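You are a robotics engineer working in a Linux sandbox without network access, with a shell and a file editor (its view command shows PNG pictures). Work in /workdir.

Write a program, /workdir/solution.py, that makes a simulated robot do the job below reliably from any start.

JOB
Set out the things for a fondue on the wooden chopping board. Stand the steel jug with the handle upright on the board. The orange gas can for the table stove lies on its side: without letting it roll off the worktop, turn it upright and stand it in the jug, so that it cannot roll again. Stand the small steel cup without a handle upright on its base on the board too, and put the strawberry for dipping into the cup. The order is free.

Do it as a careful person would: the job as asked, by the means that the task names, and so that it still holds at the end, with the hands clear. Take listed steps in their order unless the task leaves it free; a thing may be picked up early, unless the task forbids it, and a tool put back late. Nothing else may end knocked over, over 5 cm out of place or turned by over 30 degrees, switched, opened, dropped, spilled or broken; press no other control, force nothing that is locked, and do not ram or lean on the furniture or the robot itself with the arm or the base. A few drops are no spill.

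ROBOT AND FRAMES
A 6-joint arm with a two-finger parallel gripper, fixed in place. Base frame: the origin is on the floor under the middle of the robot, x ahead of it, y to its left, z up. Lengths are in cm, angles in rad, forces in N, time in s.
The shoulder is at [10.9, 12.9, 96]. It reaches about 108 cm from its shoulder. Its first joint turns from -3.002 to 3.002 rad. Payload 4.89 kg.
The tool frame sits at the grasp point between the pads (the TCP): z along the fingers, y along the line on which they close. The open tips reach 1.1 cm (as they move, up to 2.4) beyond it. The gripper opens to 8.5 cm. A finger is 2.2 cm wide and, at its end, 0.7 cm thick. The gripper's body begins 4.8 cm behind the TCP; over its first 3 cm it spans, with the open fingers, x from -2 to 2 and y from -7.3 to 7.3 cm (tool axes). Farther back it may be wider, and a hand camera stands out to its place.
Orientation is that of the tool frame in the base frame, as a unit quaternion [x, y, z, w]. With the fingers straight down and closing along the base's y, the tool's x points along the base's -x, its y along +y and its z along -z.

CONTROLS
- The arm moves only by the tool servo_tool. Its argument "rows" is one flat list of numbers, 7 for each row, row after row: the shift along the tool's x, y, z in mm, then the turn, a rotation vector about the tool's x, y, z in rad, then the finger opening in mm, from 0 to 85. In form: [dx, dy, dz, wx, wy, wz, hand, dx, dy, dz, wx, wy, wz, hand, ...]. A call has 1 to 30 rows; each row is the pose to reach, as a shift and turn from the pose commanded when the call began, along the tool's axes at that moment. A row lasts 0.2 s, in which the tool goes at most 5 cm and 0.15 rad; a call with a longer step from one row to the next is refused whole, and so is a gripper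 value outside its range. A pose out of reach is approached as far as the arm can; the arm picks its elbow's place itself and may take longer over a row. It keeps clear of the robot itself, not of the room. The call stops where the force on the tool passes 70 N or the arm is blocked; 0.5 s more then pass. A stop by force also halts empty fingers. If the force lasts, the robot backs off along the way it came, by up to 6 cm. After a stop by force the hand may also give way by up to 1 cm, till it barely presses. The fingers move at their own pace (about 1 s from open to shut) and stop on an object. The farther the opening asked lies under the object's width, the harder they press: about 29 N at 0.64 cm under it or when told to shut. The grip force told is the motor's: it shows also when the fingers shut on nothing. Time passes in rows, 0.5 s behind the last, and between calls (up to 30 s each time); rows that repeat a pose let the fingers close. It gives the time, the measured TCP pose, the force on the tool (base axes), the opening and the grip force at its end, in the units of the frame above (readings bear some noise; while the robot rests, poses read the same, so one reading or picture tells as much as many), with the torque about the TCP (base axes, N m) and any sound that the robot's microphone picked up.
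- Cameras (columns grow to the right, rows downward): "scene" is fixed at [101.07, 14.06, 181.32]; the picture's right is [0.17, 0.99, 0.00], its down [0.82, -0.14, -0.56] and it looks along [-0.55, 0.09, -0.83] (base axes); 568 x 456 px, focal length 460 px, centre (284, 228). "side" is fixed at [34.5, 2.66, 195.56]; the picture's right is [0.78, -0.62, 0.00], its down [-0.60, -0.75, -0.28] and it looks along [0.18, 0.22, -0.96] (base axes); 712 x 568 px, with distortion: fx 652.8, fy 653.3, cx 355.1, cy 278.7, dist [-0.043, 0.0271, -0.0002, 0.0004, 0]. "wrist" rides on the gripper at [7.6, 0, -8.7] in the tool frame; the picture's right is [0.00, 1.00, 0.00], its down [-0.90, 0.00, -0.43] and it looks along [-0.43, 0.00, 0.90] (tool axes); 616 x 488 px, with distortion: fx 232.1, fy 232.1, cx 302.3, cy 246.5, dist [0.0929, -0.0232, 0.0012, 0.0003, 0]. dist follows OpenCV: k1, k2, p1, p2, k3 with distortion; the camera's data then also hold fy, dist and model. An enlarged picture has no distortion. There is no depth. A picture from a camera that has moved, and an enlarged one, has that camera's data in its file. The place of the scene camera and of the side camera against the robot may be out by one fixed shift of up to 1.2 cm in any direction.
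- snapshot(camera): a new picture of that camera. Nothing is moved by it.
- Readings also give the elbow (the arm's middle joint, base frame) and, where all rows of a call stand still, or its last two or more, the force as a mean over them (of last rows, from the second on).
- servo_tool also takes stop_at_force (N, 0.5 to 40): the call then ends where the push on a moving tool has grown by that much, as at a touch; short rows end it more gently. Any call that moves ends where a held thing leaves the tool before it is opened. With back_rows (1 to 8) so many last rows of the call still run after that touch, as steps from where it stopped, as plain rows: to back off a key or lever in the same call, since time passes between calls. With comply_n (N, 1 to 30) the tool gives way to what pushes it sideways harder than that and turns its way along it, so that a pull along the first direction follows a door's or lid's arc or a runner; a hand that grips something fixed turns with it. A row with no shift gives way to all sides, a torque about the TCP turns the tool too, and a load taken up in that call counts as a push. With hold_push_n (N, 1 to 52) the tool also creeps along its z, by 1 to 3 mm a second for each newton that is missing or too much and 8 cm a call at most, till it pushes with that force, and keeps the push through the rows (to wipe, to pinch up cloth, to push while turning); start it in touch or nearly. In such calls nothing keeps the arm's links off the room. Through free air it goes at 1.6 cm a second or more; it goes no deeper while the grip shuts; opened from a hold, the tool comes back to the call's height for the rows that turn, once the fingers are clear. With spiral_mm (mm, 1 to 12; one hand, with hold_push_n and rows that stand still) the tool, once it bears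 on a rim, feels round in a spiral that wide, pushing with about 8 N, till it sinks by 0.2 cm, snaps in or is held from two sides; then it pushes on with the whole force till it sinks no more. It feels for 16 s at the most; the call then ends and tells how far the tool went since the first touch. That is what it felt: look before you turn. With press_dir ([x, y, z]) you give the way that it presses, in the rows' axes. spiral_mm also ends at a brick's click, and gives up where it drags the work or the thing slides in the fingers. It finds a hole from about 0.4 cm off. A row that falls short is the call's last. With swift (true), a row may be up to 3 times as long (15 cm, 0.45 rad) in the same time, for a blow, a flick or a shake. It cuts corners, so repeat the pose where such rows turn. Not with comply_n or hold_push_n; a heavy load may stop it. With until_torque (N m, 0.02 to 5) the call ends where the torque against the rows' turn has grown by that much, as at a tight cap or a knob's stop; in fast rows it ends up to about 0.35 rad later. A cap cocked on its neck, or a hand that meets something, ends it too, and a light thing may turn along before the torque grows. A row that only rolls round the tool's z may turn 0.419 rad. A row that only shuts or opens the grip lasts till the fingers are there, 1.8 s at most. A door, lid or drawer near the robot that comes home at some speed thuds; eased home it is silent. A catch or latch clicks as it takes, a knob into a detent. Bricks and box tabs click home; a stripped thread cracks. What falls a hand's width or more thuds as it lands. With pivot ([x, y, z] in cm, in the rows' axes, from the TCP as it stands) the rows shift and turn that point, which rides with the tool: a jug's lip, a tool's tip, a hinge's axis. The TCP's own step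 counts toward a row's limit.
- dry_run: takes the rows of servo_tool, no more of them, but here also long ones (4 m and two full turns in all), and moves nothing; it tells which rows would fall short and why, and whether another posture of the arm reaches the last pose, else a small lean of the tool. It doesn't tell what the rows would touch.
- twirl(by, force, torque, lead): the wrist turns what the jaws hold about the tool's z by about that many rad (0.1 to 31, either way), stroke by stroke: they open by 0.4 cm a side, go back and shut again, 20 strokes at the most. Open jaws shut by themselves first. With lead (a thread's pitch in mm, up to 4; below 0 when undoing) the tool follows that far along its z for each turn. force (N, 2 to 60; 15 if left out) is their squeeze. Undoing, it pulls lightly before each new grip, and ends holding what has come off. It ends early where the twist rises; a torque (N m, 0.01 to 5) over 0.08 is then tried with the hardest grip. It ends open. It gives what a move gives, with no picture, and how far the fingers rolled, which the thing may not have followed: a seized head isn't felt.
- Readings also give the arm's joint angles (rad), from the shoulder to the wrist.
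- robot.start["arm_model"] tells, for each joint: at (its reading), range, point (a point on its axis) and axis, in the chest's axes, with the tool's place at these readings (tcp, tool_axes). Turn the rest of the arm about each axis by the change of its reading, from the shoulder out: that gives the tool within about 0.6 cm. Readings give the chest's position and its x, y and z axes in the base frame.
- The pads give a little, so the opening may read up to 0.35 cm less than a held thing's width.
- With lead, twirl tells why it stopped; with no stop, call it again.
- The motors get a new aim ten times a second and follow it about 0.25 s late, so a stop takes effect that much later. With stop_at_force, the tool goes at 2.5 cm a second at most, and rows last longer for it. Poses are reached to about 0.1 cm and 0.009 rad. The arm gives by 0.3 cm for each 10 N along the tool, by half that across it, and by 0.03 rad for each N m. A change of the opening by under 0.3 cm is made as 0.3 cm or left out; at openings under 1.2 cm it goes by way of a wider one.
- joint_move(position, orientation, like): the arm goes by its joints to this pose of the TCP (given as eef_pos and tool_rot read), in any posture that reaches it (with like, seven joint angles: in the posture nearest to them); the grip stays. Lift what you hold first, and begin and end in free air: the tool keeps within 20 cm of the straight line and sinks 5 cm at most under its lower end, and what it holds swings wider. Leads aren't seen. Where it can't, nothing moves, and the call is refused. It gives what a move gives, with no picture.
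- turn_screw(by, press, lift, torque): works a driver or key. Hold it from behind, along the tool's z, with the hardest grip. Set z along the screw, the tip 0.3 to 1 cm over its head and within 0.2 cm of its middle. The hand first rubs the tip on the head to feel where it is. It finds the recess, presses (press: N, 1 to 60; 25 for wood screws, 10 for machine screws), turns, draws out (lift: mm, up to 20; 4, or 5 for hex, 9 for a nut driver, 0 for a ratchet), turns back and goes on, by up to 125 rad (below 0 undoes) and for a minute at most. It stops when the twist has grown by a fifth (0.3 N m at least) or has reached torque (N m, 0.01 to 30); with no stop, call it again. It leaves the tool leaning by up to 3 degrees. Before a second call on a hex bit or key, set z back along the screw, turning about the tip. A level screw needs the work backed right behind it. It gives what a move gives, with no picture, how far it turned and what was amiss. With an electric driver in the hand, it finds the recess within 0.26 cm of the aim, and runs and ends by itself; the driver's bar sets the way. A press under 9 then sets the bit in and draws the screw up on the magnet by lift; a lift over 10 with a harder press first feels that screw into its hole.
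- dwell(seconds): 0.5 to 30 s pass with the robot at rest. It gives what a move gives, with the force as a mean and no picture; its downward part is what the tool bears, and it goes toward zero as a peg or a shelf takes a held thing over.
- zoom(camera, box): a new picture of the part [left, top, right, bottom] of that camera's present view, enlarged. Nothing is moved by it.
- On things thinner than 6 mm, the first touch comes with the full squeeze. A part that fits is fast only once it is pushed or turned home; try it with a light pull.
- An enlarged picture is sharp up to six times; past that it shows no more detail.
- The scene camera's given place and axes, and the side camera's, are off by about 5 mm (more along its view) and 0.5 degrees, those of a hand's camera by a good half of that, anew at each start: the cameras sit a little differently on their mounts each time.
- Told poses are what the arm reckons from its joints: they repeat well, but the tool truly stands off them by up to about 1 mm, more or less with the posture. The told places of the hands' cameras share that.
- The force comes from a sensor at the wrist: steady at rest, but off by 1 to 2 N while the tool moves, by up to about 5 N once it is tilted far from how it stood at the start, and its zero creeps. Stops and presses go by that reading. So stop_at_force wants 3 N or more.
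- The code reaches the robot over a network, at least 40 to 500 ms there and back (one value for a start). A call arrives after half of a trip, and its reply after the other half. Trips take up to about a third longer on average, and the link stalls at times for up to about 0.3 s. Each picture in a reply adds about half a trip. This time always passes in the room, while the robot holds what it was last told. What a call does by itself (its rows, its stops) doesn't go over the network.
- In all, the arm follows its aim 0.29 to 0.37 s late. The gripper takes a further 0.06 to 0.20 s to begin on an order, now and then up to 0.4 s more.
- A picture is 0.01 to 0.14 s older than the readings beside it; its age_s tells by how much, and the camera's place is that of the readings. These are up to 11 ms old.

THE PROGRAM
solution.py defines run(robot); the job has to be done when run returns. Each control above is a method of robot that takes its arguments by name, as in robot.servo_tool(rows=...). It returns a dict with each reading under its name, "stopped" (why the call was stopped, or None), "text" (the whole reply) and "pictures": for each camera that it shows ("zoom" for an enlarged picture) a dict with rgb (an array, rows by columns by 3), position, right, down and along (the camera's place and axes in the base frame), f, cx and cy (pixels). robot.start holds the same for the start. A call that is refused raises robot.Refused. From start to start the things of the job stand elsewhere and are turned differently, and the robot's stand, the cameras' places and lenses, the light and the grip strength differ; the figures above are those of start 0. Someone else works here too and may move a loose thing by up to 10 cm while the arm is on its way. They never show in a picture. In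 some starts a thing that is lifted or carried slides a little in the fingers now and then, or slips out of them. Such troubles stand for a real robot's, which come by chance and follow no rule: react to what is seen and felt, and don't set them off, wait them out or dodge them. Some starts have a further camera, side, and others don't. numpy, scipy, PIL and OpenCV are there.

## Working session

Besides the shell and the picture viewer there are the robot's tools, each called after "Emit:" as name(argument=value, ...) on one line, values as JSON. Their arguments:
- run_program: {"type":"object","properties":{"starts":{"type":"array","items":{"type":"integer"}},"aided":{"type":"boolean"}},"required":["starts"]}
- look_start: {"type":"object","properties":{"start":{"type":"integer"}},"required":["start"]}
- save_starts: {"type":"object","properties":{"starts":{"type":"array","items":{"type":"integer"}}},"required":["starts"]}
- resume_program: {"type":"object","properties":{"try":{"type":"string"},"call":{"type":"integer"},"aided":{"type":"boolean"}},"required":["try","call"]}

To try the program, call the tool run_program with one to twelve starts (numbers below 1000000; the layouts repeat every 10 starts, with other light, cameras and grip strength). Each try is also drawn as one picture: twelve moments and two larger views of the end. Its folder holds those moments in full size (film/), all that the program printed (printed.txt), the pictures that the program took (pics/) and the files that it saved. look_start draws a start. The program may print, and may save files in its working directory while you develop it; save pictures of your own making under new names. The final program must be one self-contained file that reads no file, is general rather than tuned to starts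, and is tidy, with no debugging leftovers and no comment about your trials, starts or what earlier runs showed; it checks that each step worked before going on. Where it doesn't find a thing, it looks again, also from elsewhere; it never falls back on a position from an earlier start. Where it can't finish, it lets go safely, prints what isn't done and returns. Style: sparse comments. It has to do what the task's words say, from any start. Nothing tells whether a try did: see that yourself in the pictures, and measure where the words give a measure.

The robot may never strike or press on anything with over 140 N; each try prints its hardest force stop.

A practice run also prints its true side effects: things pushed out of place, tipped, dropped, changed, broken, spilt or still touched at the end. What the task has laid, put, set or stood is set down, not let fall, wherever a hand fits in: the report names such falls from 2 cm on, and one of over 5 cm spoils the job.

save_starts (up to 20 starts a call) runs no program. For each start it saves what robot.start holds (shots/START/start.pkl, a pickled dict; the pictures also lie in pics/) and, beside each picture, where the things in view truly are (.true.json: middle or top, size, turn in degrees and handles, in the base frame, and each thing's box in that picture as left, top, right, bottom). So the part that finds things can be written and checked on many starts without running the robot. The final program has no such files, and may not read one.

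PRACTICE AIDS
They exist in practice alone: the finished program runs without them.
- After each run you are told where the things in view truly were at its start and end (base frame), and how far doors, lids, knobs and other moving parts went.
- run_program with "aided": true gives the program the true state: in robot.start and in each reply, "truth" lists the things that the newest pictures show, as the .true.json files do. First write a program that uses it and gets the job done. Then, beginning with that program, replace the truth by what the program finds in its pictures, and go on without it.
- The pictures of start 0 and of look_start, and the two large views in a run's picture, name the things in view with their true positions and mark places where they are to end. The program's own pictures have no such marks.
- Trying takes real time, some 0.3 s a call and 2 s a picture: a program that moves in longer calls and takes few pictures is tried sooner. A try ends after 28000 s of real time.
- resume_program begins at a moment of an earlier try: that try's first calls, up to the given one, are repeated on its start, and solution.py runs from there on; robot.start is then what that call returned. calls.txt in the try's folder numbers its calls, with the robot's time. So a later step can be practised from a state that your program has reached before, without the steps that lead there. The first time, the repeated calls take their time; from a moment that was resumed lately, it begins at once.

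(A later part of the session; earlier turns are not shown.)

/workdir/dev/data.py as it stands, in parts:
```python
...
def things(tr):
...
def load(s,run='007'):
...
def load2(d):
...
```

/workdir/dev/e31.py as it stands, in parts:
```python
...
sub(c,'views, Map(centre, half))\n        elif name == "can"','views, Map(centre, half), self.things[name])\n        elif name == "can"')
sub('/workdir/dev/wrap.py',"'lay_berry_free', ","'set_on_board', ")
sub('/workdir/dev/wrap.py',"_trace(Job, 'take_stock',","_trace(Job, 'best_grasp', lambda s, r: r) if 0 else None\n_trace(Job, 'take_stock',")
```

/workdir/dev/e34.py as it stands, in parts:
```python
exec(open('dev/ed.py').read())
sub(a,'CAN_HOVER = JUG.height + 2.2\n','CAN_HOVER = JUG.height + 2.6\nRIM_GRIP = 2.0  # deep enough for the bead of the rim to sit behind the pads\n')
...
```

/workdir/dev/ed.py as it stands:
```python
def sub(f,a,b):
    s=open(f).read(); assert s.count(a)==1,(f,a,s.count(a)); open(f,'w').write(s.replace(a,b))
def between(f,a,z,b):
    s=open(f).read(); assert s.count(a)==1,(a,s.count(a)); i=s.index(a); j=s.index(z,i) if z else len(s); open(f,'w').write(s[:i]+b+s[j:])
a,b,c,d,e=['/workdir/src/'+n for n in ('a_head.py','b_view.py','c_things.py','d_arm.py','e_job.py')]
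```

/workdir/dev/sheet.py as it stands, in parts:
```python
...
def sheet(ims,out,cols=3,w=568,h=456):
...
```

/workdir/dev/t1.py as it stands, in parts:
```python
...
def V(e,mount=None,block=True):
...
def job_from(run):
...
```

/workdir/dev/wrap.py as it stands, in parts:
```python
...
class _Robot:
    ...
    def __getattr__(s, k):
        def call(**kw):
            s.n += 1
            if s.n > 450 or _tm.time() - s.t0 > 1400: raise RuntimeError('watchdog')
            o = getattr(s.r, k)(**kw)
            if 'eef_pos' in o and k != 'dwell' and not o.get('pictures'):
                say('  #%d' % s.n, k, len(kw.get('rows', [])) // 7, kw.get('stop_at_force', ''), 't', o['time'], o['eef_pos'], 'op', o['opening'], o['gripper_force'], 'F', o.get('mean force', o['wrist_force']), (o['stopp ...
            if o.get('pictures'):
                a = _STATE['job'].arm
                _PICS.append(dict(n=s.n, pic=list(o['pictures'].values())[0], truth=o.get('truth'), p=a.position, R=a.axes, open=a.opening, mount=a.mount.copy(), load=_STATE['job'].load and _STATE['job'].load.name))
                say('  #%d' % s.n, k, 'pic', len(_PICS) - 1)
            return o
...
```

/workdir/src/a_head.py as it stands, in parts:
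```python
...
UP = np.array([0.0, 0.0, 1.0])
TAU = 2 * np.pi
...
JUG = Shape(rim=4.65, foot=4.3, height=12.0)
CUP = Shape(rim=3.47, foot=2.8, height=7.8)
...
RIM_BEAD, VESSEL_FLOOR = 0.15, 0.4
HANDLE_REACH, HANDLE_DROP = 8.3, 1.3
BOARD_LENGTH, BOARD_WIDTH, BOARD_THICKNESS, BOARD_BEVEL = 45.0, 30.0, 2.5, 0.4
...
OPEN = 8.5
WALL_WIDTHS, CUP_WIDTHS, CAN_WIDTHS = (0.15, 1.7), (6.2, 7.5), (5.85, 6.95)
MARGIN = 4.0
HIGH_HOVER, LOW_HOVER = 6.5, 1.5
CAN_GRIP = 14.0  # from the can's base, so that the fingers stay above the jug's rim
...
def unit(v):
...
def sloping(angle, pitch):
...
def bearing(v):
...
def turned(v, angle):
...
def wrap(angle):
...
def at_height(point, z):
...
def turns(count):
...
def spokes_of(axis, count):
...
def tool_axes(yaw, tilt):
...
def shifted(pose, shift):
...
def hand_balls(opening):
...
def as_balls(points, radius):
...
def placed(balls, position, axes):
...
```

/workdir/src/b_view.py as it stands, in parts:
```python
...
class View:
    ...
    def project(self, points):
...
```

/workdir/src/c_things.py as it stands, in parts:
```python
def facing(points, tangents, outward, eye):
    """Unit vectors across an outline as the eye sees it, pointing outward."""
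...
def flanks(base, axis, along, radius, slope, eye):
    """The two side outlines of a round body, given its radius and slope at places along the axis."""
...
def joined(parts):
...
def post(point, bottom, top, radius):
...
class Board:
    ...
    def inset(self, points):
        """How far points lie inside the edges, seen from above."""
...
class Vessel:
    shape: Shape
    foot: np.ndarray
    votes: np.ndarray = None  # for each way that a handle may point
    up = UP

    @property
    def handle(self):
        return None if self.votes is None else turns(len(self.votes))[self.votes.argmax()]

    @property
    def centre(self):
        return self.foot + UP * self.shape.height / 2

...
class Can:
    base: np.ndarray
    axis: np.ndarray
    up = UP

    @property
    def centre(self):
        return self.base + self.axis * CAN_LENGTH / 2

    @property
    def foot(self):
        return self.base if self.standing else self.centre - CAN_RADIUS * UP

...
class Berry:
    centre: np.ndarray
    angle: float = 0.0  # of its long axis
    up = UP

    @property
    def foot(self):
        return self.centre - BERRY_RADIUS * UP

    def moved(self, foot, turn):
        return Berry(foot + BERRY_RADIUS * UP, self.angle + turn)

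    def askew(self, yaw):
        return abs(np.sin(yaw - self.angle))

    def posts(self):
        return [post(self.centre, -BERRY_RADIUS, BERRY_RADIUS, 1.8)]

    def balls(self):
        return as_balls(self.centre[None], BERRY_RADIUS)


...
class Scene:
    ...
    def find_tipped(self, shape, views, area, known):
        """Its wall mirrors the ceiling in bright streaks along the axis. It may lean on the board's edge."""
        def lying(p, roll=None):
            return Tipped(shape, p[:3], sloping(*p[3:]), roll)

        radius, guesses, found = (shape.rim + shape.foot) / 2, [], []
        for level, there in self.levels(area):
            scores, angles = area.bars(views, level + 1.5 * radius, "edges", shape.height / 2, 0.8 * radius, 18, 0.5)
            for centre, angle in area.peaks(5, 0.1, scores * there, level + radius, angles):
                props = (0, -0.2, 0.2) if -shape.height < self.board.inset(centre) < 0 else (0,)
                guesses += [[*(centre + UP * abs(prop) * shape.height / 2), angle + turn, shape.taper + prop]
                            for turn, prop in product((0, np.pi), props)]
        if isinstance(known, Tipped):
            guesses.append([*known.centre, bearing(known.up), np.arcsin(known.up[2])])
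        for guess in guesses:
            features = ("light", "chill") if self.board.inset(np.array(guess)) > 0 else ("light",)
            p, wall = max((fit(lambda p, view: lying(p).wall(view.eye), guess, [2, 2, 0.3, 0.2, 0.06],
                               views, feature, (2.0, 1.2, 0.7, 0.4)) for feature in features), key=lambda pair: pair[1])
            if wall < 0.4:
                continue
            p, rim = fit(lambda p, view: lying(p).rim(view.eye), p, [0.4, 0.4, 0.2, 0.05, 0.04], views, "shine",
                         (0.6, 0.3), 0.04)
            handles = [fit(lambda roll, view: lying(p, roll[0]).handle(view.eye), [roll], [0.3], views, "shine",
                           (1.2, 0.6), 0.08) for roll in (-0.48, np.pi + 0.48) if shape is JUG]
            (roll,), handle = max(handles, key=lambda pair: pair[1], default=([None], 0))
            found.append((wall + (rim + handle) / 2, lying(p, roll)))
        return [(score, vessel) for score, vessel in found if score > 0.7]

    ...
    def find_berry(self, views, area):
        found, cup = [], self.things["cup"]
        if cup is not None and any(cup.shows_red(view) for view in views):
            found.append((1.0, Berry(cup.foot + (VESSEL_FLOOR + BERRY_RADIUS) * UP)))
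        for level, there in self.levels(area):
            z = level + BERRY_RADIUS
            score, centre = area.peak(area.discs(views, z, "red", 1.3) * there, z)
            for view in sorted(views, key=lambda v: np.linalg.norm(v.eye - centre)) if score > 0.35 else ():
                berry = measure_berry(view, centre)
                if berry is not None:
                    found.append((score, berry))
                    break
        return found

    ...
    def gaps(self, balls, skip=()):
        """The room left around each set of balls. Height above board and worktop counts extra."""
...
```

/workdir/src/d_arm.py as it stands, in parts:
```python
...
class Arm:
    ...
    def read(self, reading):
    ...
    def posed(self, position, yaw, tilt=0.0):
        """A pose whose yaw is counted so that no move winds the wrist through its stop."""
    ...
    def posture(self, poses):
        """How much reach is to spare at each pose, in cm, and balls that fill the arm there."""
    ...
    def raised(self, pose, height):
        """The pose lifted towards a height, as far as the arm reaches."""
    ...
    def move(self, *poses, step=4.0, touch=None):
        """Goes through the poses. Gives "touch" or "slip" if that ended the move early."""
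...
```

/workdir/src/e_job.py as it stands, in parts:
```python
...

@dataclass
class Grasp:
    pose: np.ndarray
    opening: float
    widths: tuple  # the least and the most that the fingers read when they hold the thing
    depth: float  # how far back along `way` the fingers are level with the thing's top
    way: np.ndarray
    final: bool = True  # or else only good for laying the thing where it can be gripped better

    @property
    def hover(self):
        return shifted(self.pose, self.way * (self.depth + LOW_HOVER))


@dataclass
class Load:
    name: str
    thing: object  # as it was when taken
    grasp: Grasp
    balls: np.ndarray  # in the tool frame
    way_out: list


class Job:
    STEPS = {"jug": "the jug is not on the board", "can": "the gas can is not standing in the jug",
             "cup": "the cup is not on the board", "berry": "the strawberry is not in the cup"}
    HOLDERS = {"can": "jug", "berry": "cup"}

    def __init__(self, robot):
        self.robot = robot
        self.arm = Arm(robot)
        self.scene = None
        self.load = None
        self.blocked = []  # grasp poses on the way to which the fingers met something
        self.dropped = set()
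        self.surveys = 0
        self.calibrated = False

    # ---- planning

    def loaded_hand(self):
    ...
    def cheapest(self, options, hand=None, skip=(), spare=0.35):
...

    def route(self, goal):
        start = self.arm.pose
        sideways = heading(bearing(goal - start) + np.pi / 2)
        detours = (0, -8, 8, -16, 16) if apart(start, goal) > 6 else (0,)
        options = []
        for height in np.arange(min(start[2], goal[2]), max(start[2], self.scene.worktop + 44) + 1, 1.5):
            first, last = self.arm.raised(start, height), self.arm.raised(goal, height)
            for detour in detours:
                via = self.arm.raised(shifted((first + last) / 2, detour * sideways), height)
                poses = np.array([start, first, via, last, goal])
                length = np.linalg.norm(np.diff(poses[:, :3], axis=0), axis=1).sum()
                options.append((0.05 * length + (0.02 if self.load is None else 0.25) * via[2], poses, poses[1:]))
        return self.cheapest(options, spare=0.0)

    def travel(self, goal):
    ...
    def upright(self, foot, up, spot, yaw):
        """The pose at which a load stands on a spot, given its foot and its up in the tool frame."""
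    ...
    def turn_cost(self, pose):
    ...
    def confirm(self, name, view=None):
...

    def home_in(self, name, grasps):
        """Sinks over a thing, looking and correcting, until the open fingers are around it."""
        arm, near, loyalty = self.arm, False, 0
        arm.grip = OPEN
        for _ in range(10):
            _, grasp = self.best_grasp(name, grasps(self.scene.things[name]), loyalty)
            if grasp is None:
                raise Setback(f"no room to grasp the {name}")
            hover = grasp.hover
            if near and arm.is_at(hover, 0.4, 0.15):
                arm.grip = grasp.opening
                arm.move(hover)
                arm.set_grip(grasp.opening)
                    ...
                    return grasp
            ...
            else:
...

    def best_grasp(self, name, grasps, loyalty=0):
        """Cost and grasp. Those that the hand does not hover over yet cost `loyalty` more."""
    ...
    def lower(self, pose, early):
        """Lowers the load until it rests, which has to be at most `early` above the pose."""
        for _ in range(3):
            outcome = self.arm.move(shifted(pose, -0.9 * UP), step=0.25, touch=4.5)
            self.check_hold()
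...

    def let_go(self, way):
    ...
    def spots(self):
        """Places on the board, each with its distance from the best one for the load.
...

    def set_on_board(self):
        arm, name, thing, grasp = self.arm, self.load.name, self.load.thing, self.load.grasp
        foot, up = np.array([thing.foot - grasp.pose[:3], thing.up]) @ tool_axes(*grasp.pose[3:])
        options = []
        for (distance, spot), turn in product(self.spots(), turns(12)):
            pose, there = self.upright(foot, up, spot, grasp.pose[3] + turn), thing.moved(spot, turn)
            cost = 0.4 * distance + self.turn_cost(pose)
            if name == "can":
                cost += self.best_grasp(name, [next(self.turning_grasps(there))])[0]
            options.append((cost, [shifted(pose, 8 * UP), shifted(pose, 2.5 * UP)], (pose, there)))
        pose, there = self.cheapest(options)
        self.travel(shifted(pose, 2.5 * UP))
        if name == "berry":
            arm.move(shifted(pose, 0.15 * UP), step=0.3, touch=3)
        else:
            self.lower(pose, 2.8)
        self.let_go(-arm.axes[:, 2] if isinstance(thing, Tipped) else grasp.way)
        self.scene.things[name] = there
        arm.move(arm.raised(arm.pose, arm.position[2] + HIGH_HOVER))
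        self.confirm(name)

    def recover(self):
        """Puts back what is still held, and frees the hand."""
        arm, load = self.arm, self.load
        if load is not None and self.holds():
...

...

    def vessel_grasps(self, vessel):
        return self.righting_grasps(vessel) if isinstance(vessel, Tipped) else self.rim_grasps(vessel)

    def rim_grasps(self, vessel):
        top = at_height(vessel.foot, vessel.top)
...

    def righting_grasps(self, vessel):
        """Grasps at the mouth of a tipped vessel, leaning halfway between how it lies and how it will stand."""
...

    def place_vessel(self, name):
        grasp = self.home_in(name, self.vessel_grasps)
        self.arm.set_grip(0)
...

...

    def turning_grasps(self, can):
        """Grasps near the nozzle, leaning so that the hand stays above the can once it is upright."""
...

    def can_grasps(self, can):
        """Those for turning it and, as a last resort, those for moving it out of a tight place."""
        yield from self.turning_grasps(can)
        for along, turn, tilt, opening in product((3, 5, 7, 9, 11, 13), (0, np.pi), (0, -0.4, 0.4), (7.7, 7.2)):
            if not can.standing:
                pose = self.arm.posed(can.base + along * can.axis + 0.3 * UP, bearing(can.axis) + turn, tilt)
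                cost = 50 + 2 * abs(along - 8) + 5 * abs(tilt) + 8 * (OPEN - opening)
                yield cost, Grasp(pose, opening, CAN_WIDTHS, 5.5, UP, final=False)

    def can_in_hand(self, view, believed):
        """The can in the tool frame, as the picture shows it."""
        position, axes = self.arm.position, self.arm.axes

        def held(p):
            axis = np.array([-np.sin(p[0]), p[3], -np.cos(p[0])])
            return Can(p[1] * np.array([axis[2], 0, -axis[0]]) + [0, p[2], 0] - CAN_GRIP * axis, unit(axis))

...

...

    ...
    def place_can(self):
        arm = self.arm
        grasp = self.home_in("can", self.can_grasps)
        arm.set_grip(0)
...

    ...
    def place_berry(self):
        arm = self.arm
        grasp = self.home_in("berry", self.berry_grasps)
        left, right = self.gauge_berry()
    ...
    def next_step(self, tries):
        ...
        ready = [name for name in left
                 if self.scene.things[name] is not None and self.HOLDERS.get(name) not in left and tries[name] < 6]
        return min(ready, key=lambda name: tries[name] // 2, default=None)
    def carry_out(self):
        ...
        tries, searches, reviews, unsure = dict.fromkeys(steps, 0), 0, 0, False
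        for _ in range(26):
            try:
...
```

View /workdir/runs/021_start34/film.png

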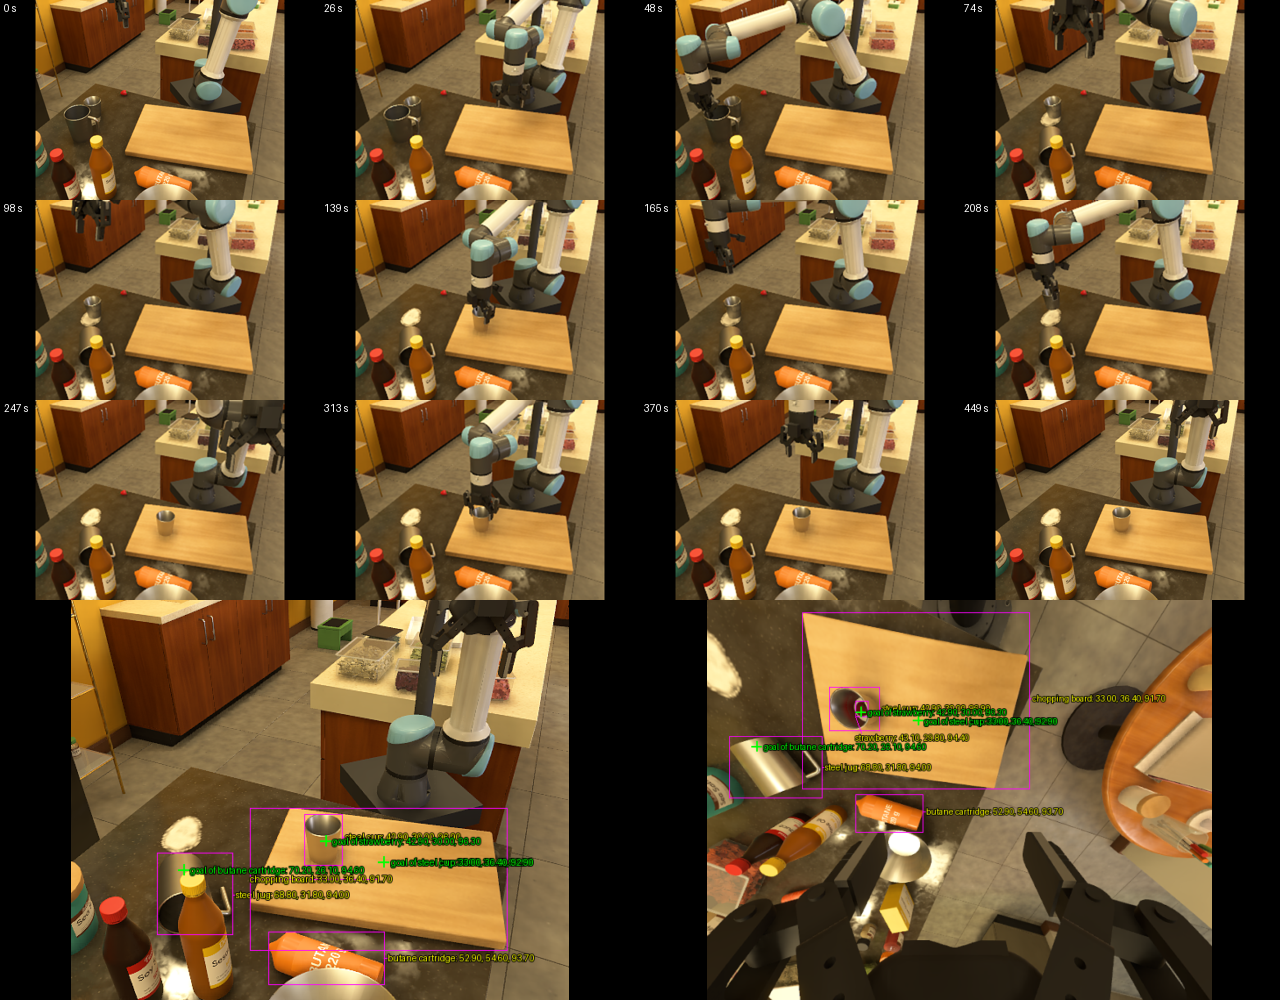

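```bash
cd /workdir; grep -v "fit " runs/021_start34/log.txt | sed -n '50,72p;140,260p' | grep -v "holds\|< travel" | cut -c1-330
```

```text
  #22 snapshot pic 9
< sight (0.052951481348331705, V([73.28 20.29 90.6 ] h141))
  #23 servo_tool 2  t 41.2 [76.54, 17.04, 106.86] op 3.19 0.0 F [0.0, 0.6, -0.4]  
  #24 servo_tool 2  t 42.4 [76.54, 17.03, 106.86] op 3.19 0.0 F [-0.05, 0.58, -0.49]  
  #25 servo_tool 14 5 t 46.0 [76.51, 17.05, 100.6] op 3.19 0.1 F [0.2, 0.1, 0.8]  
> sight jug [w102 c10]
  #26 snapshot pic 10
< sight (0.029201806621758277, V([73.28 20.31 90.58] h141))
< home_in Grasp(pose=array([ 76.52,  17.05, 100.6 ,   0.79,   0.  ]), opening=3.2, widths=(0.15, 1.7), depth=4.7, way=array([0., 0., 1.]), final=True)
  #27 servo_tool 2  t 48.0 [76.44, 17.1, 100.81] op 0.57 38.8 F [-0.31, 0.72, 3.48]  
> take jug [w108 c10]
  #28 servo_tool 7  t 50.3 [76.46, 17.09, 105.6] op 0.57 38.8 F [-0.5, 0.1, -1.3]  
  #29 servo_tool 2  t 51.5 [76.44, 17.05, 105.74] op 0.57 39.1 F [-0.2, -0.4, -0.7]  
< take None
> set_on_board [w118 c10]
> travel [36.97, 39.81, 105.59, 0.79, 0.0] [w118 c10]
  #30 servo_tool 25  t 53.9 [68.29, 21.84, 107.13] op 0.0 33.2 F [0.5, -0.5, 0.0] stopped in row 8: the held thing left th 
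> travel [66.28, 8.66, 107.48, 0.26, 0.0] [w302 c27]
  #59 servo_tool 17  t 116.4 [66.5, 8.9, 107.23] op 8.53 0.1 F [-0.4, 0.5, 0.4]  
  #60 servo_tool 2  t 117.6 [66.27, 8.68, 107.42] op 8.53 0.0 F [0.7, 0.0, 0.1]  
> sight cup [w338 c28]
  #61 snapshot pic 23
< sight (0.12621924626247621, V([66.39  8.6  90.57] hNone))
> travel [66.39, 8.6, 100.97, 0.26, 0.0] [w339 c28]
  #62 servo_tool 5  t 119.8 [66.41, 8.65, 100.98] op 8.53 0.1 F [-0.3, 0.0, -0.3]  
> sight cup [w344 c28]
  #63 snapshot pic 24
< sight (0.06412813513733497, V([66.45  8.58 90.58] hNone))
  #64 servo_tool 2  t 121.4 [66.39, 8.55, 100.97] op 8.53 0.1 F [-0.1, 0.0, 0.1]  
  #65 servo_tool 2  t 122.6 [66.38, 8.54, 100.97] op 8.53 0.0 F [-0.01, 0.07, 0.17]  
  #66 servo_tool 8 5 t 125.0 [66.49, 8.55, 97.64] op 8.53 0.0 F [0.3, 0.1, 0.4]  
> sight cup [w358 c28]
  #67 snapshot pic 25
< sight (0.06558206268881528, V([66.5   8.55 90.61] hNone))
< home_in Grasp(pose=array([66.45,  8.58, 97.58,  0.26,  0.  ]), opening=8.5, widths=(6.2, 7.5), depth=1.9000000000000001, way=array([0., 0., 1.]), final=True)
  #68 servo_tool 2  t 127.0 [66.49, 8.55, 97.69] op 6.64 40.3 F [0.12, -0.1, 1.87]  
> take cup [w366 c28]
  #69 servo_tool 7  t 129.3 [66.44, 8.55, 102.62] op 6.59 39.1 F [-0.3, -0.3, -0.7]  
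< take None
> set_on_board [w374 c28]
> travel [43.02, 29.92, 102.54, 0.26, 0.0] [w374 c28]
  #70 servo_tool 23  t 134.8 [43.04, 29.97, 102.49] op 6.64 38.7 F [0.4, -0.2, -0.4]  
> lower [43.02, 29.92, 100.04, 0.26, -0.0] 2.8 [w392 c28]
  #71 servo_tool 15 4.5 t 138.7 [43.04, 29.86, 99.18] op 6.64 38.6 F [-0.6, -0.4, -0.4]  
  #72 servo_tool 2 4.5 t 139.9 [43.02, 29.96, 99.13] op 6.64 38.9 F [0.1, 0.4, -0.4]  
  #73 servo_tool 2 4.5 t 141.1 [43.02, 29.95, 99.12] op 6.64 38.7 F [0.3, -0.1, -0.2]  
< lower SETBACK the cup did not come to rest where it should
< set_on_board SETBACK the cup did not come to rest where it should
> recover [w412 c28]
> travel [66.49, 8.55, 102.69, 0.26, -0.0] [w412 c28]
  #74 servo_tool 25  t 147.5 [64.24, 10.36, 105.17] op 6.55 37.0 F [-0.3, 0.5, -0.6]  
  #75 servo_tool 5  t 149.3 [66.47, 8.54, 102.67] op 6.55 37.0 F [-0.2, -0.3, -0.5]  
  #76 servo_tool 19 4.5 t 154.0 [66.44, 8.56, 97.61] op 6.55 36.6 F [-0.2, -0.7, 0.4]  
> let_go [0.0, 0.0, 1.0] [w456 c29]
  #77 servo_tool 2  t 155.6 [66.44, 8.56, 97.61] op 8.53 0.0 F [-0.07, -0.66, 0.78]  
  #78 servo_tool 5  t 157.4 [66.47, 8.54, 100.99] op 8.53 0.0 F [-0.6, -1.2, -0.2]  
< let_go None
  #79 servo_tool 25 8 t 163.2 [66.42, 8.57, 112.64] op 8.53 0.1 F [0.5, 0.2, -0.1]  
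  #80 servo_tool 5 8 t 165.0 [66.49, 8.56, 114.61] op 8.53 0.0 F [0.1, 0.0, -0.1]  
< recover None
> travel [30.59, 41.22, 135.08, 1.03, 0.0] [w484 c29]
  #81 servo_tool 15  t 168.9 [30.7, 41.26, 135.13] op 8.53 0.0 F [0.2, -0.6, -0.1]  
  #82 snapshot pic 26
> travel [46.5, 25.75, 135.08, 0.57, 0.0] [w496 c29]
  #83 servo_tool 7  t 171.3 [46.56, 25.79, 135.03] op 8.53 0.1 F [-0.1, -0.7, 0.3]  
  #84 snapshot pic 27
> travel [53.75, 4.79, 135.08, 0.1, 0.0] [w504 c29]
  #85 servo_tool 7  t 173.7 [53.69, 4.75, 135.04] op 8.53 0.0 F [0.0, 0.1, -0.2]  
  #86 snapshot pic 28
> travel [73.65, 6.79, 135.08, 0.1, 0.25] [w512 c29]
  #87 servo_tool 7  t 176.3 [73.57, 6.81, 135.03] op 8.53 0.0 F [-0.9, -1.4, -1.0]  
  #88 snapshot pic 29
> travel [63.37, 36.49, 135.08, 0.57, 0.25] [w520 c29]
  #89 servo_tool 9  t 179.1 [63.25, 36.48, 135.09] op 8.53 0.1 F [0.3, -1.8, 0.0]  
  #90 snapshot pic 30
> travel [40.84, 58.39, 135.08, 1.03, 0.25] [w529 c29]
  #91 servo_tool 9  t 181.9 [40.85, 58.26, 135.2] op 8.53 0.0 F [0.4, -0.2, 0.3]  
  #92 servo_tool 2  t 183.2 [40.88, 58.43, 135.03] op 8.53 0.0 F [-0.1, -0.5, 0.3]  
  #93 snapshot pic 31
> take_stock [w541 c29]
< take_stock ({'jug': Tipped(shape=Shape(rim=4.65, foot=4.3, height=12.0), centre=array([70.69, 31.54, 94.92]), up=array([0.03, 1.  , 0.09]), roll=np.float64(-0.5379708806197546)), 'can': Can(base=array([46.3 , 61.05, 93.74]), axis=array([ 0.71, -0.7 ,  0.01])), 'cup': V([66.36  8.66 90.56] hNone), 'berry': Berry(centre=array([5
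> home_in cup [w550 c38]
> travel [66.36, 8.66, 107.46, 0.26, 0.0] [w550 c38]
  #94 servo_tool 17  t 196.1 [66.23, 8.63, 107.46] op 8.53 0.1 F [0.2, -0.2, -0.4]  
> sight cup [w582 c38]
  #95 snapshot pic 32
< sight (0.03788500137968671, V([66.4   8.66 90.57] hNone))
> travel [66.4, 8.66, 100.97, 0.26, 0.0] [w584 c38]
  #96 servo_tool 5  t 198.2 [66.43, 8.64, 100.95] op 8.53 0.1 F [-0.4, -1.0, 0.0]  
> sight cup [w590 c38]
  #97 snapshot pic 33
< sight (0.1044957099724678, V([66.5   8.65 90.6 ] hNone))
  #98 servo_tool 2  t 199.8 [66.55, 8.64, 101.03] op 8.53 0.0 F [0.4, -0.4, 0.6]  
  #99 servo_tool 2  t 201.1 [66.54, 8.64, 101.02] op 8.53 0.0 F [0.31, -0.38, 0.49]  
  #100 servo_tool 8 5 t 203.5 [66.51, 8.63, 97.58] op 8.53 0.0 F [0.0, -0.4, 0.4]  
> sight cup [w606 c38]
  #101 snapshot pic 34
< sight (0.061191817765811646, V([66.53  8.6  90.61] hNone))
< home_in Grasp(pose=array([66.5 ,  8.65, 97.6 ,  0.26,  0.  ]), opening=8.5, widths=(6.2, 7.5), depth=1.9000000000000001, way=array([0., 0., 1.]), final=True)
  #102 servo_tool 2  t 205.5 [66.52, 8.62, 97.62] op 6.59 39.6 F [0.1, -0.39, 0.71]  
> take cup [w615 c38]
  #103 servo_tool 7  t 207.7 [66.4, 8.65, 102.57] op 6.59 39.7 F [0.6, -0.2, -0.9]  
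< take None
> set_on_board [w623 c38]
> travel [43.04, 29.94, 102.56, 0.26, 0.0] [w623 c38]
  #104 servo_tool 23  t 214.6 [43.12, 29.7, 103.23] op 0.0 23.1 F [-0.2, -0.8, 2.0] stopped in row 23: the held thing left t 
```

```bash
cd /workdir; python3 - <<'EOF'
exec(open('dev/t1.py').read())
L,T=load2('021_start34')
print(T['steel jug'])
ims=[]
for i,c in ((8,[73.3,20.3,100]),(11,[70.5,31.6,95]),(12,[70.5,31.6,95]),(15,[70.5,31.6,95]),(23,[70.5,31.6,95]),(7,[73.3,20.3,98])):
    v=V(L[i],L[i]['mount']); p=v.project(np.array(c,float)); r=int(13*232/np.linalg.norm(v.eye-c))
    im=cv2.getRectSubPix(v.rgb[...,::-1].copy(),(2*r,2*r),(float(p[0]),float(p[1])))
    ims.append(im)
sheet(ims,'v/a.png',3,450,450)
EOF
```

```text
{'name': 'steel jug', 'centre': [71.6, 21.6, 96.5], 'size': [13.7, 9.6, 12.0], 'yaw': 141.0, 'tilt': 0, 'foot_top_z': [90.5, 102.5]}
```

View /workdir/v/a.png

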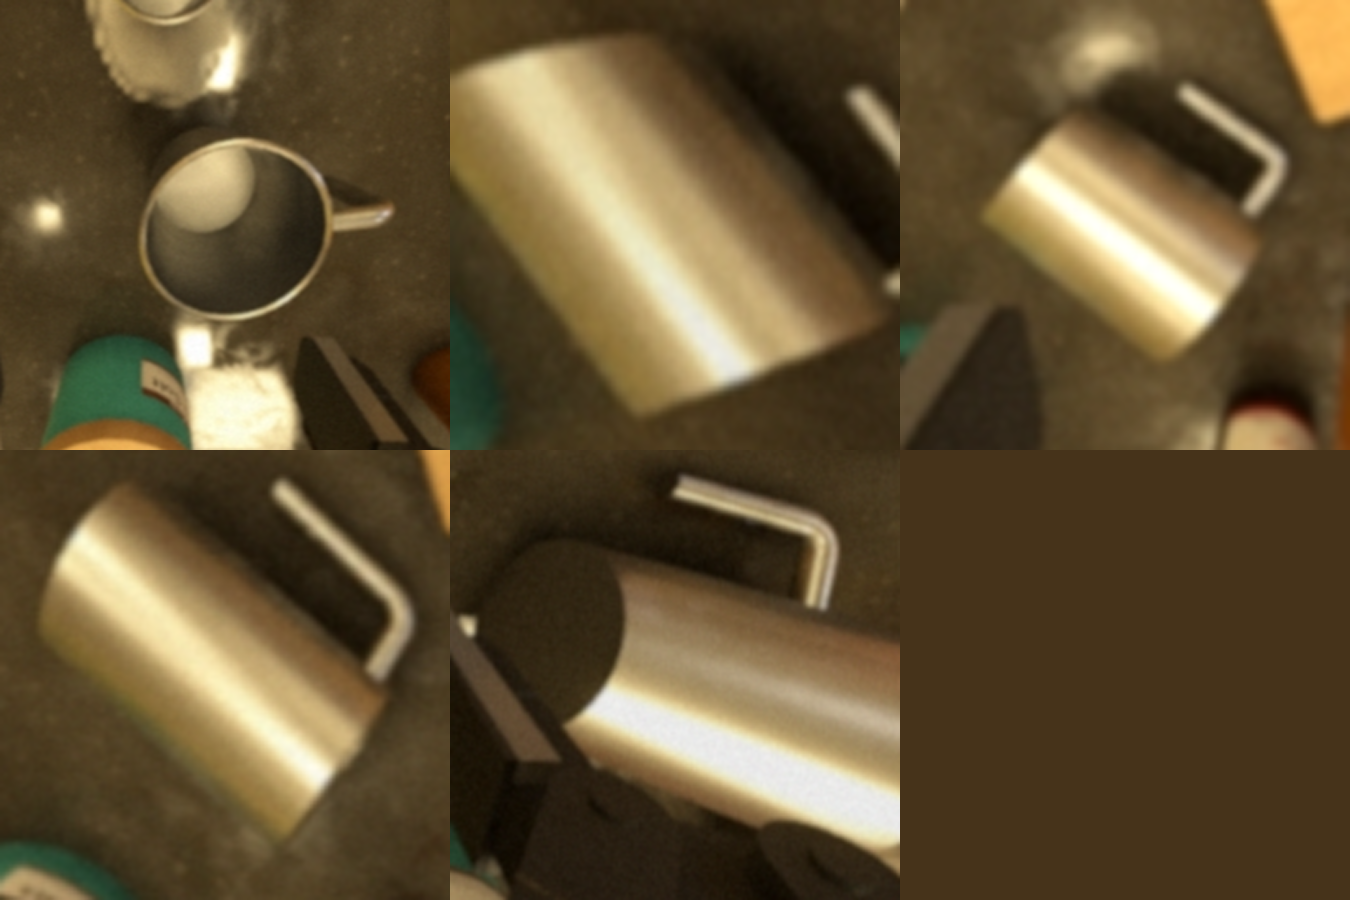

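```bash
cd /workdir; grep -v "fit " runs/021_start45/log.txt | sed -n '112,166p' | grep -v "holds\|< travel" | cut -c1-230; python3 - <<'EOF'
exec(open('dev/t1.py').read())
job,L,T=job_from('021_start45'); sc=job.scene; arm=job.arm
sc.things['jug']=Vessel(JUG,np.array([34.4,43.6,92.95]),np.roll(np.eye(120)[0],-7)); sc.things['can']=Can(np.array([34.4,43.6,93.35]),UP)
for z in (111.09,114.45,118,122,126):
    p=np.array([[28.6,42.1,z,0.26,1.07]]); reach,links=arm.posture(p)
    print(z,reach,sc.gaps(placed(hand_balls(8.5),p[:,:3],tool_axes(p[:,3],p[:,4]))),sc.gaps(links), arm.base, arm.offset)
EOF
```

```text
  #45 servo_tool 8  t 88.7 [51.3, 50.43, 98.64] op 6.32 34.4 F [2.5, 1.3, -2.6]  
< take None
> seek_jug [w203 c11]
> travel [38.73, 33.2, 122.07, 1.05, 1.13] [w203 c11]
  #46 servo_tool 25  t 95.0 [50.34, 36.73, 119.55] op 6.32 34.0 F [-0.8, -0.2, -3.8]  
  #47 servo_tool 11  t 98.0 [38.76, 33.21, 122.03] op 6.32 34.7 F [1.8, 4.7, -2.0]  
  #48 snapshot pic 15
> can_in_hand [w225 c11]
< can_in_hand Can(base=array([12.27, -0.05,  6.75]), axis=array([-0.87,  0.  , -0.49]))
< seek_jug Can(base=array([12.27, -0.05,  6.75]), axis=array([-0.87,  0.  , -0.49]))
> way_into_jug [w225 c11]
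< way_into_jug [34.48, 43.71, 107.31, 0.26, 1.06]
> travel [34.48, 43.71, 121.91, 0.26, 1.06] [w225 c11]
  #49 servo_tool 17  t 102.8 [34.43, 43.72, 121.95] op 6.32 33.8 F [-2.1, 1.9, -3.2]  
  #50 snapshot pic 16
> can_in_hand [w239 c12]
< can_in_hand Can(base=array([12.3 , -0.02,  6.68]), axis=array([-0.87,  0.  , -0.48]))
> lower [34.48, 43.71, 107.31, 0.26, 1.06] 2.8 [w239 c12]
  #51 servo_tool 25 4.5 t 109.1 [34.42, 43.66, 115.99] op 6.32 33.6 F [-2.1, 1.9, -3.5]  
  #52 servo_tool 25 4.5 t 115.0 [34.4, 43.76, 110.13] op 6.32 33.4 F [-1.9, 2.1, -3.4]  
  #53 servo_tool 16 4.5 t 118.2 [34.54, 43.69, 107.71] op 6.32 34.0 F [-2.3, 1.8, -3.3] stopped in row 13: the force on the tool 
< lower None
> let_go [-0.85, -0.23, 0.48] [w264 c12]
  #54 servo_tool 2  t 119.9 [34.55, 43.68, 107.72] op 8.53 0.0 F [-2.11, 1.95, -0.9]  
  #55 servo_tool 8  t 122.4 [28.67, 42.06, 111.09] op 8.53 0.0 F [-1.8, 1.8, -0.8]  
< let_go None
> review jug can [w268 c12]
> travel [34.42, 43.64, 124.41, 0.99, 0.0] [w268 c12]
< review SETBACK no clear way for the hand
> recover [w268 c12]
  #56 servo_tool 8 8 t 124.9 [28.59, 42.12, 114.45] op 8.53 0.1 F [-2.1, 1.5, -0.5]  
< recover None
> travel [26.21, 45.74, 134.91, 1.16, 0.0] [w271 c12]
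> recover [w271 c12]
  #57 servo_tool 2 8 t 126.2 [28.59, 42.13, 114.44] op 8.53 0.2 F [-2.2, 1.9, -0.9]  
< recover None
> travel [32.59, 37.55, 134.91, 0.96, 0.0] [w273 c12]
  #58 servo_tool 14  t 130.0 [32.58, 37.55, 134.9] op 8.53 0.1 F [0.1, 0.2, 0.1]  
  #59 snapshot pic 17
> travel [46.87, 21.14, 134.91, 0.48, 0.0] [w278 c12]
  #60 servo_tool 7  t 132.6 [46.94, 21.13, 134.89] op 8.53 0.1 F [-0.2, -0.1, -0.4]  
111.09 [3.1] [3.18] [15.98] [ 5.99  0.   96.01] 13.398664
114.45 [2.26] [4.01] [17.3] [ 5.99  0.   96.01] 13.398664
118 [0.47] [6.2] [18.57] [ 5.99  0.   96.01] 13.398664
122 [-0.98] [9.64] [20.52] [ 5.99  0.   96.01] 13.398664
126 [-1.91] [13.38] [22.9] [ 5.99  0.   96.01] 13.398664
```

```bash
cd /workdir; cp -r src src_bak_021; python3 - <<'EOF'
exec(open('dev/ed.py').read())
import re
sub(c,"    votes: np.ndarray = None  # for each way that a handle may point\n    up = UP\n","    votes: np.ndarray = None  # for each way that a handle may point\n")
sub(c,"    axis: np.ndarray\n    up = UP\n","    axis: np.ndarray\n")
sub(c,"    angle: float = 0.0  # of its long axis\n    up = UP\n","    angle: float = 0.0  # of its long axis\n")
between(c,"@dataclass\nclass Tipped:","@dataclass\nclass Can:",'''@dataclass
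class Tipped:
    """A vessel that lies on its side."""
    shape: Shape
    centre: np.ndarray
    axis: np.ndarray  # from its base to its mouth
    roll: float = None  # of the handle, from its left side over the top

    @property
    def base(self):
        return self.centre - self.axis * self.shape.height / 2

    @property
    def mouth(self):
        return self.centre + self.axis * (self.shape.height / 2 - RIM_BEAD)

    @property
    def foot(self):
        return self.centre - UP * (self.shape.rim + self.shape.foot) / 2

    @property
    def left(self):
        return unit(np.cross(UP, self.axis))

    @property
    def strut(self):
        """Where the handle's upper part starts on the axis, and the way that it points."""
        outward = np.cos(self.roll) * self.left + np.sin(self.roll) * np.cross(self.axis, self.left)
        return self.base + (self.shape.height - HANDLE_DROP) * self.axis, outward

    def moved(self, foot, turn):
        return Tipped(self.shape, foot + self.centre - self.foot, turned(self.axis, turn), self.roll)

    def wall(self, eye):
        shape, spokes = self.shape, spokes_of(self.axis, 60)
        along, slope = np.linspace(0.1, 0.9, 10) * shape.height, np.full(10, shape.taper)
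        parts = list(flanks(self.base, self.axis, along, shape.foot + slope * along, slope, eye))
        for sign, radius in ((-1, shape.foot), (1, shape.rim + RIM_BEAD / 2)):
            points = self.centre + sign * self.axis * shape.height / 2 + radius * spokes
            parts.append((points, facing(points, np.cross(self.axis, spokes), sign * self.axis, eye),
                          (unit(eye - points) * spokes).sum(1) > 0.4))
        return joined(parts)

    def rim(self, eye):
        spokes = spokes_of(self.axis, 60)
        points = self.mouth + self.shape.rim * spokes
        return points, facing(points, np.cross(self.axis, spokes), spokes, eye), unit(eye - points) @ self.axis > 0.15

    def handle(self, eye):
        (root, outward), steps = self.strut, np.linspace(0.5, 6, 15)[:, None]
        points = root + HANDLE_REACH * outward - np.vstack([steps[:7] * outward, steps * self.axis])
        aside = ((points - self.centre) * unit(np.cross(eye - points, self.axis))).sum(1)
        return (points, facing(points, np.array([outward] * 7 + [self.axis] * 15), outward + self.axis, eye),
                np.abs(aside) > self.shape.rim + 0.8)

    def handle_points(self):
        return np.zeros((0, 3)) if self.roll is None else self.handle(self.centre + 50 * UP)[0][9::3]

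    def posts(self):
        radius, reach = self.shape.rim, self.shape.height / 2 - 0.7 * self.shape.rim
        return [post(self.centre + k * reach * self.axis, -radius, radius, 1.1 * radius) for k in (-1, 0, 1)]

    def handle_posts(self):
        return [post(point, -0.5, 0.3, 0.4) for point in self.handle_points()]

    def balls(self):
        spokes = spokes_of(self.axis, 12)
        rings = self.base + self.shape.foot * spokes, self.mouth + self.shape.rim * spokes
        return as_balls(np.vstack([*rings, self.handle_points()]), 0)


''')
sub(c,"bearing(known.up), np.arcsin(known.up[2])","bearing(known.axis), np.arcsin(known.axis[2])")
sub(c,"if cup is not None and any(cup.shows_red","if isinstance(cup, Vessel) and any(cup.shows_red")

# dispatch of grasps
sub(e,'''    def home_in(self, name, grasps):
''','''    def grasps(self, thing):
        """Ways to grip a thing, each with its cost. The first is the best where there is room."""
        kinds = {Vessel: self.rim_grasps, Tipped: self.tipped_grasps, Can: self.can_grasps, Berry: self.berry_grasps}
        return kinds[type(thing)](thing)

    def home_in(self, name):
''')
sub(e,"self.best_grasp(name, grasps(self.scene.things[name]), loyalty)","self.best_grasp(name, self.grasps(self.scene.things[name]), loyalty)")
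sub(e,'self.home_in(name, self.vessel_grasps)','self.home_in(name)')
sub(e,'self.home_in("can", self.can_grasps)','self.home_in("can")')
sub(e,'self.home_in("berry", self.berry_grasps)','self.home_in("berry")')
sub(e,'''    def vessel_grasps(self, vessel):
        return self.righting_grasps(vessel) if isinstance(vessel, Tipped) else self.rim_grasps(vessel)

''','')
between(e,"    def righting_grasps(self, vessel):","    def place_vessel",'''    def tipped_grasps(self, vessel):
        """Grasps at the mouth, leaning halfway between how it lies and how it will stand, and ways out of a corner."""
        def along(point, way, tilt):
            for flip in (0, 1):
                pose = self.arm.posed(point, bearing(way) + np.pi * flip, tilt * (-1) ** flip)
                yield pose, -tool_axes(*pose[3:])[:, 2]

        axis, pitch = vessel.axis, np.arcsin(vessel.axis[2])
        if vessel.shape is CUP:
            for lean, depth, rise in product((0.8, 0.6, 1.0, 0.4, 0.0, -0.4), (1.5, 4.0), (0.0, 0.6, 1.2)):
                final = lean > 0 and depth < 2 and rise < 1
                cost = 6 * abs(lean - 0.8 * final) + 10 * rise + 40 * (not final)
                for pose, back in along(vessel.mouth - depth * axis + rise * UP, axis, pitch - lean):
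                    yield cost, Grasp(pose, OPEN, CUP_WIDTHS, 5.0, back, final)
            return
        beside = np.sign(np.cos(vessel.roll)) * vessel.left
        for lean, side in product((0.8, 1.0, 0.65), (-1, 1)):
            point = vessel.mouth + side * (JUG.rim - 0.2) * beside + (0.5 + 0.2 * side) * UP + (0.7 - 1.6 * lean) * axis
            for pose, back in along(point, axis, pitch - lean):
                yield 11 + 10 * abs(lean - 0.85) + 3 * side, Grasp(pose, 3.2, WALL_WIDTHS, 4.5, back)
        root, outward = vessel.strut
        for lean in (0.5, 0.35, 0.7):
            for pose, back in along(root + STRUT_GRIP * outward, outward, -lean):
                yield 40 + 20 * abs(lean - 0.5), Grasp(shifted(pose, 1.7 * back), 3.2, WALL_WIDTHS, 4.0, back, False)

''')
sub(a,"HANDLE_REACH, HANDLE_DROP = 8.3, 1.3","HANDLE_REACH, HANDLE_DROP, STRUT_GRIP = 8.3, 1.3, 6.3")
sub(a,"(0.15, 1.7), (6.2, 7.5), (5.85, 6.95)","(0.15, 1.7), (5.8, 7.5), (5.85, 6.95)")
between(e,"    def set_on_board(self):","    def recover",'''    def set_on_board(self):
        arm, name, thing, grasp = self.arm, self.load.name, self.load.thing, self.load.grasp
        righting = isinstance(thing, Tipped) and grasp.final
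        foot, up = (thing.base, thing.axis) if righting else (thing.foot, UP)
        foot, up = np.array([foot - grasp.pose[:3], up]) @ tool_axes(*grasp.pose[3:])
        options = []
        for (distance, spot), turn in product(self.spots(), turns(12)):
            pose = self.upright(foot, up, spot, grasp.pose[3] + turn)
            there = Vessel(thing.shape, spot) if righting else thing.moved(spot, turn)
            cost = 0.4 * distance + self.turn_cost(pose)
            cost += 0 if grasp.final else self.best_grasp(name, [next(self.grasps(there))])[0]
            options.append((cost, [shifted(pose, 8 * UP), shifted(pose, 2.5 * UP)], (pose, there)))
        pose, there = self.cheapest(options)
        self.travel(shifted(pose, 2.5 * UP))
        if name == "berry":
            arm.move(shifted(pose, 0.15 * UP), step=0.3, touch=3)
        else:
            self.lower(pose, 2.8)
        self.let_go(-arm.axes[:, 2] if isinstance(thing, Tipped) else grasp.way)
        self.scene.things[name] = there
        arm.move(arm.raised(arm.pose, arm.position[2] + HIGH_HOVER))
        self.confirm(name)

''')
sub(e,"self.arm.move(shifted(pose, -0.9 * UP), step=0.25, touch=4.5)","self.arm.move(shifted(pose, -2.5 * UP), step=0.25, touch=4.5)")
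# can
between(e,"    def turning_grasps(self, can):","    def can_in_hand",'''    def can_grasps(self, can):
        """Grasps near the nozzle, leaning so that the hand ends above the upright can, and ways out of a corner."""
        yaws = turns(24) if can.standing else [bearing(can.axis)]
        leans = {0.55: 0, 0.45: 1, 0.7: 1.2, 0.35: 10}  # and their costs
        for yaw, lean, opening, rise in product(yaws, leans, (OPEN, 7.7, 7.2), (0.0, 0.5)):
            tilt = (np.pi / 2 if can.standing else np.arcsin(can.axis[2])) - lean
            pose = self.arm.posed(can.base + CAN_GRIP * can.axis + rise * UP, yaw, tilt)
            way = -tool_axes(yaw, tilt)[:, 2] if can.standing else UP
            yield leans[lean] + 4 * rise + 8 * (OPEN - opening), Grasp(pose, opening, CAN_WIDTHS, 5.5, way)
        places = [] if can.standing else product((3, 5, 7, 9, 11, 13), (0.3, 0.8, 1.25), (0, np.pi), (0, -0.4, 0.4))
        for (along, rise, turn, tilt), opening in product(places, (7.7, 7.2)):
            pose = self.arm.posed(can.base + along * can.axis + rise * UP, bearing(can.axis) + turn, tilt)
            cost = 45 + 2 * abs(along - 8) + 10 * rise + 5 * abs(tilt) + 8 * (OPEN - opening)
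            yield cost, Grasp(pose, opening, CAN_WIDTHS, 5.5, UP, final=False)

''')
# route fallback
sub(e,'''                poses = np.array([start, first, via, last, goal])
                length = np.linalg.norm(np.diff(poses[:, :3], axis=0), axis=1).sum()
                options.append((0.05 * length + (0.02 if self.load is None else 0.25) * via[2], poses, poses[1:]))
        return self.cheapest(options, spare=0.0)
''','''                ways.append((0, np.array([start, first, via, last, goal])))
        for _ in range(150):
            via = start + self.random.random(5) * (goal - start) + self.random.normal(0, [9, 9, 0, 0, 0])
            via[2] = max(start[2], goal[2]) + self.random.uniform(0, 12)
            ways.append((20, np.array([start, via, shifted(goal, UP * (via[2] - goal[2])), goal])))
        options = []
        for cost, poses in ways:
            cost += 0.05 * np.linalg.norm(np.diff(poses[:, :3], axis=0), axis=1).sum()
            options.append((cost + (0.02 if self.load is None else 0.25) * poses[:, 2].max(), poses, poses[1:]))
        return self.cheapest(options, spare=0.0)
''')
sub(e,'''    def route(self, goal):
        start = self.arm.pose
''','''    def route(self, goal):
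        """Up, across and down if that will do, or else by way of some other pose."""
        start = self.arm.pose
''')
sub(e,'''else (0,)
        options = []
        for height in''','''else (0,)
        ways = []
        for height in''')
sub(e,"        self.calibrated = False\n","        self.calibrated = False\n        self.random = np.random.default_rng(0)\n")
sub(e,"tries[name] < 6]","tries[name] < 8]")
sub(e,"for _ in range(26):","for _ in range(32):")
sub('dev/wrap.py',"s.n > 450 or _tm.time() - s.t0 > 1400","s.n > 600 or _tm.time() - s.t0 > 3000")
EOF
cat > dev/h6.py <<'EOF'
exec(open('dev/t1.py').read())
rng=np.random.default_rng(1)
for run in ['021_start30','021_start41','019_start32','021_start33','021_start34','021_start45','019_start36','019_start37','021_start38','021_start39']:
    job,L,T=job_from(run); sc=job.scene; res={}
    for name,shape in (('jug',JUG),('cup',CUP)):
        v=sc.things[name]; job.load=Load(name,v,None,None,[]); spot=min(job.spots(),key=lambda s:s[0])[1]; job.load=None
        out=''
        while len(out)<40:
            c=v.foot+rng.random()*(spot-v.foot)+rng.normal(0,[5,5,0]); ins=sc.board.inset(c); r=(shape.rim+shape.foot)/2
            t=Tipped(shape,at_height(c,(sc.board.centre[2] if ins>0 else sc.worktop)+r+0.05),sloping(rng.random()*TAU,shape.taper),None if shape is CUP else rng.choice([-0.5,np.pi+0.5]))
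            sc.things[name]=None; b=t.balls()
            low=b[b[:,2]<t.centre[2]+0.5]; 
            if ins>0 and sc.board.inset(b).min()<0: continue
            if sc.gaps(b+[0,0,0.6,0])<0: continue
            sc.things[name]=t
            cst,g=job.best_grasp(name,job.grasps(t))
            out+='X' if g is None else '.' if g.final else 'n'
        res[name]=out; sc.things[name]=v
    print(run,res)
EOF
time python3 dev/h6.py
```

```text
021_start30 {'jug': '...........n...n..n.X......n.n..........', 'cup': '..............n..n..........nn..nn.nn..n'}
021_start41 {'jug': '....Xn.....n...n....XX..X.n..Xn.n.X.....', 'cup': '........n..............n............n...'}
019_start32 {'jug': 'X..n...n...........nn...n.n.........n..X', 'cup': '................n.......nn.....n....n...'}
021_start33 {'jug': '..n...nn....n..nnn..n.....nn....n..Xn.nn', 'cup': '..X....n.n.....n.....n...n.....Xnn.XX.X.'}
021_start34 {'jug': '......n.n.n....n.n...n..n.....n.n.......', 'cup': '.X......n.......n..................n....'}
021_start45 {'jug': 'n.n...........n..X...X.......n...n.....n', 'cup': '...nn.n.................................'}
019_start36 {'jug': 'n.nX.n.............nX....X.nn.X.........', 'cup': 'n..........n.......n....n..n...........n'}
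019_start37 {'jug': '.........n...X..........X...X......n.nn.', 'cup': '.................n...nn.................'}
021_start38 {'jug': '..........X...X.n..n....X.X......n.n....', 'cup': '.n....n....nX...X..............nn.n.....'}
021_start39 {'jug': 'n.n..n..n.........n..........X.XX...X...', 'cup': '........................................'}
real	0m54.462s
user	0m50.507s
sys	0m5.049s
```

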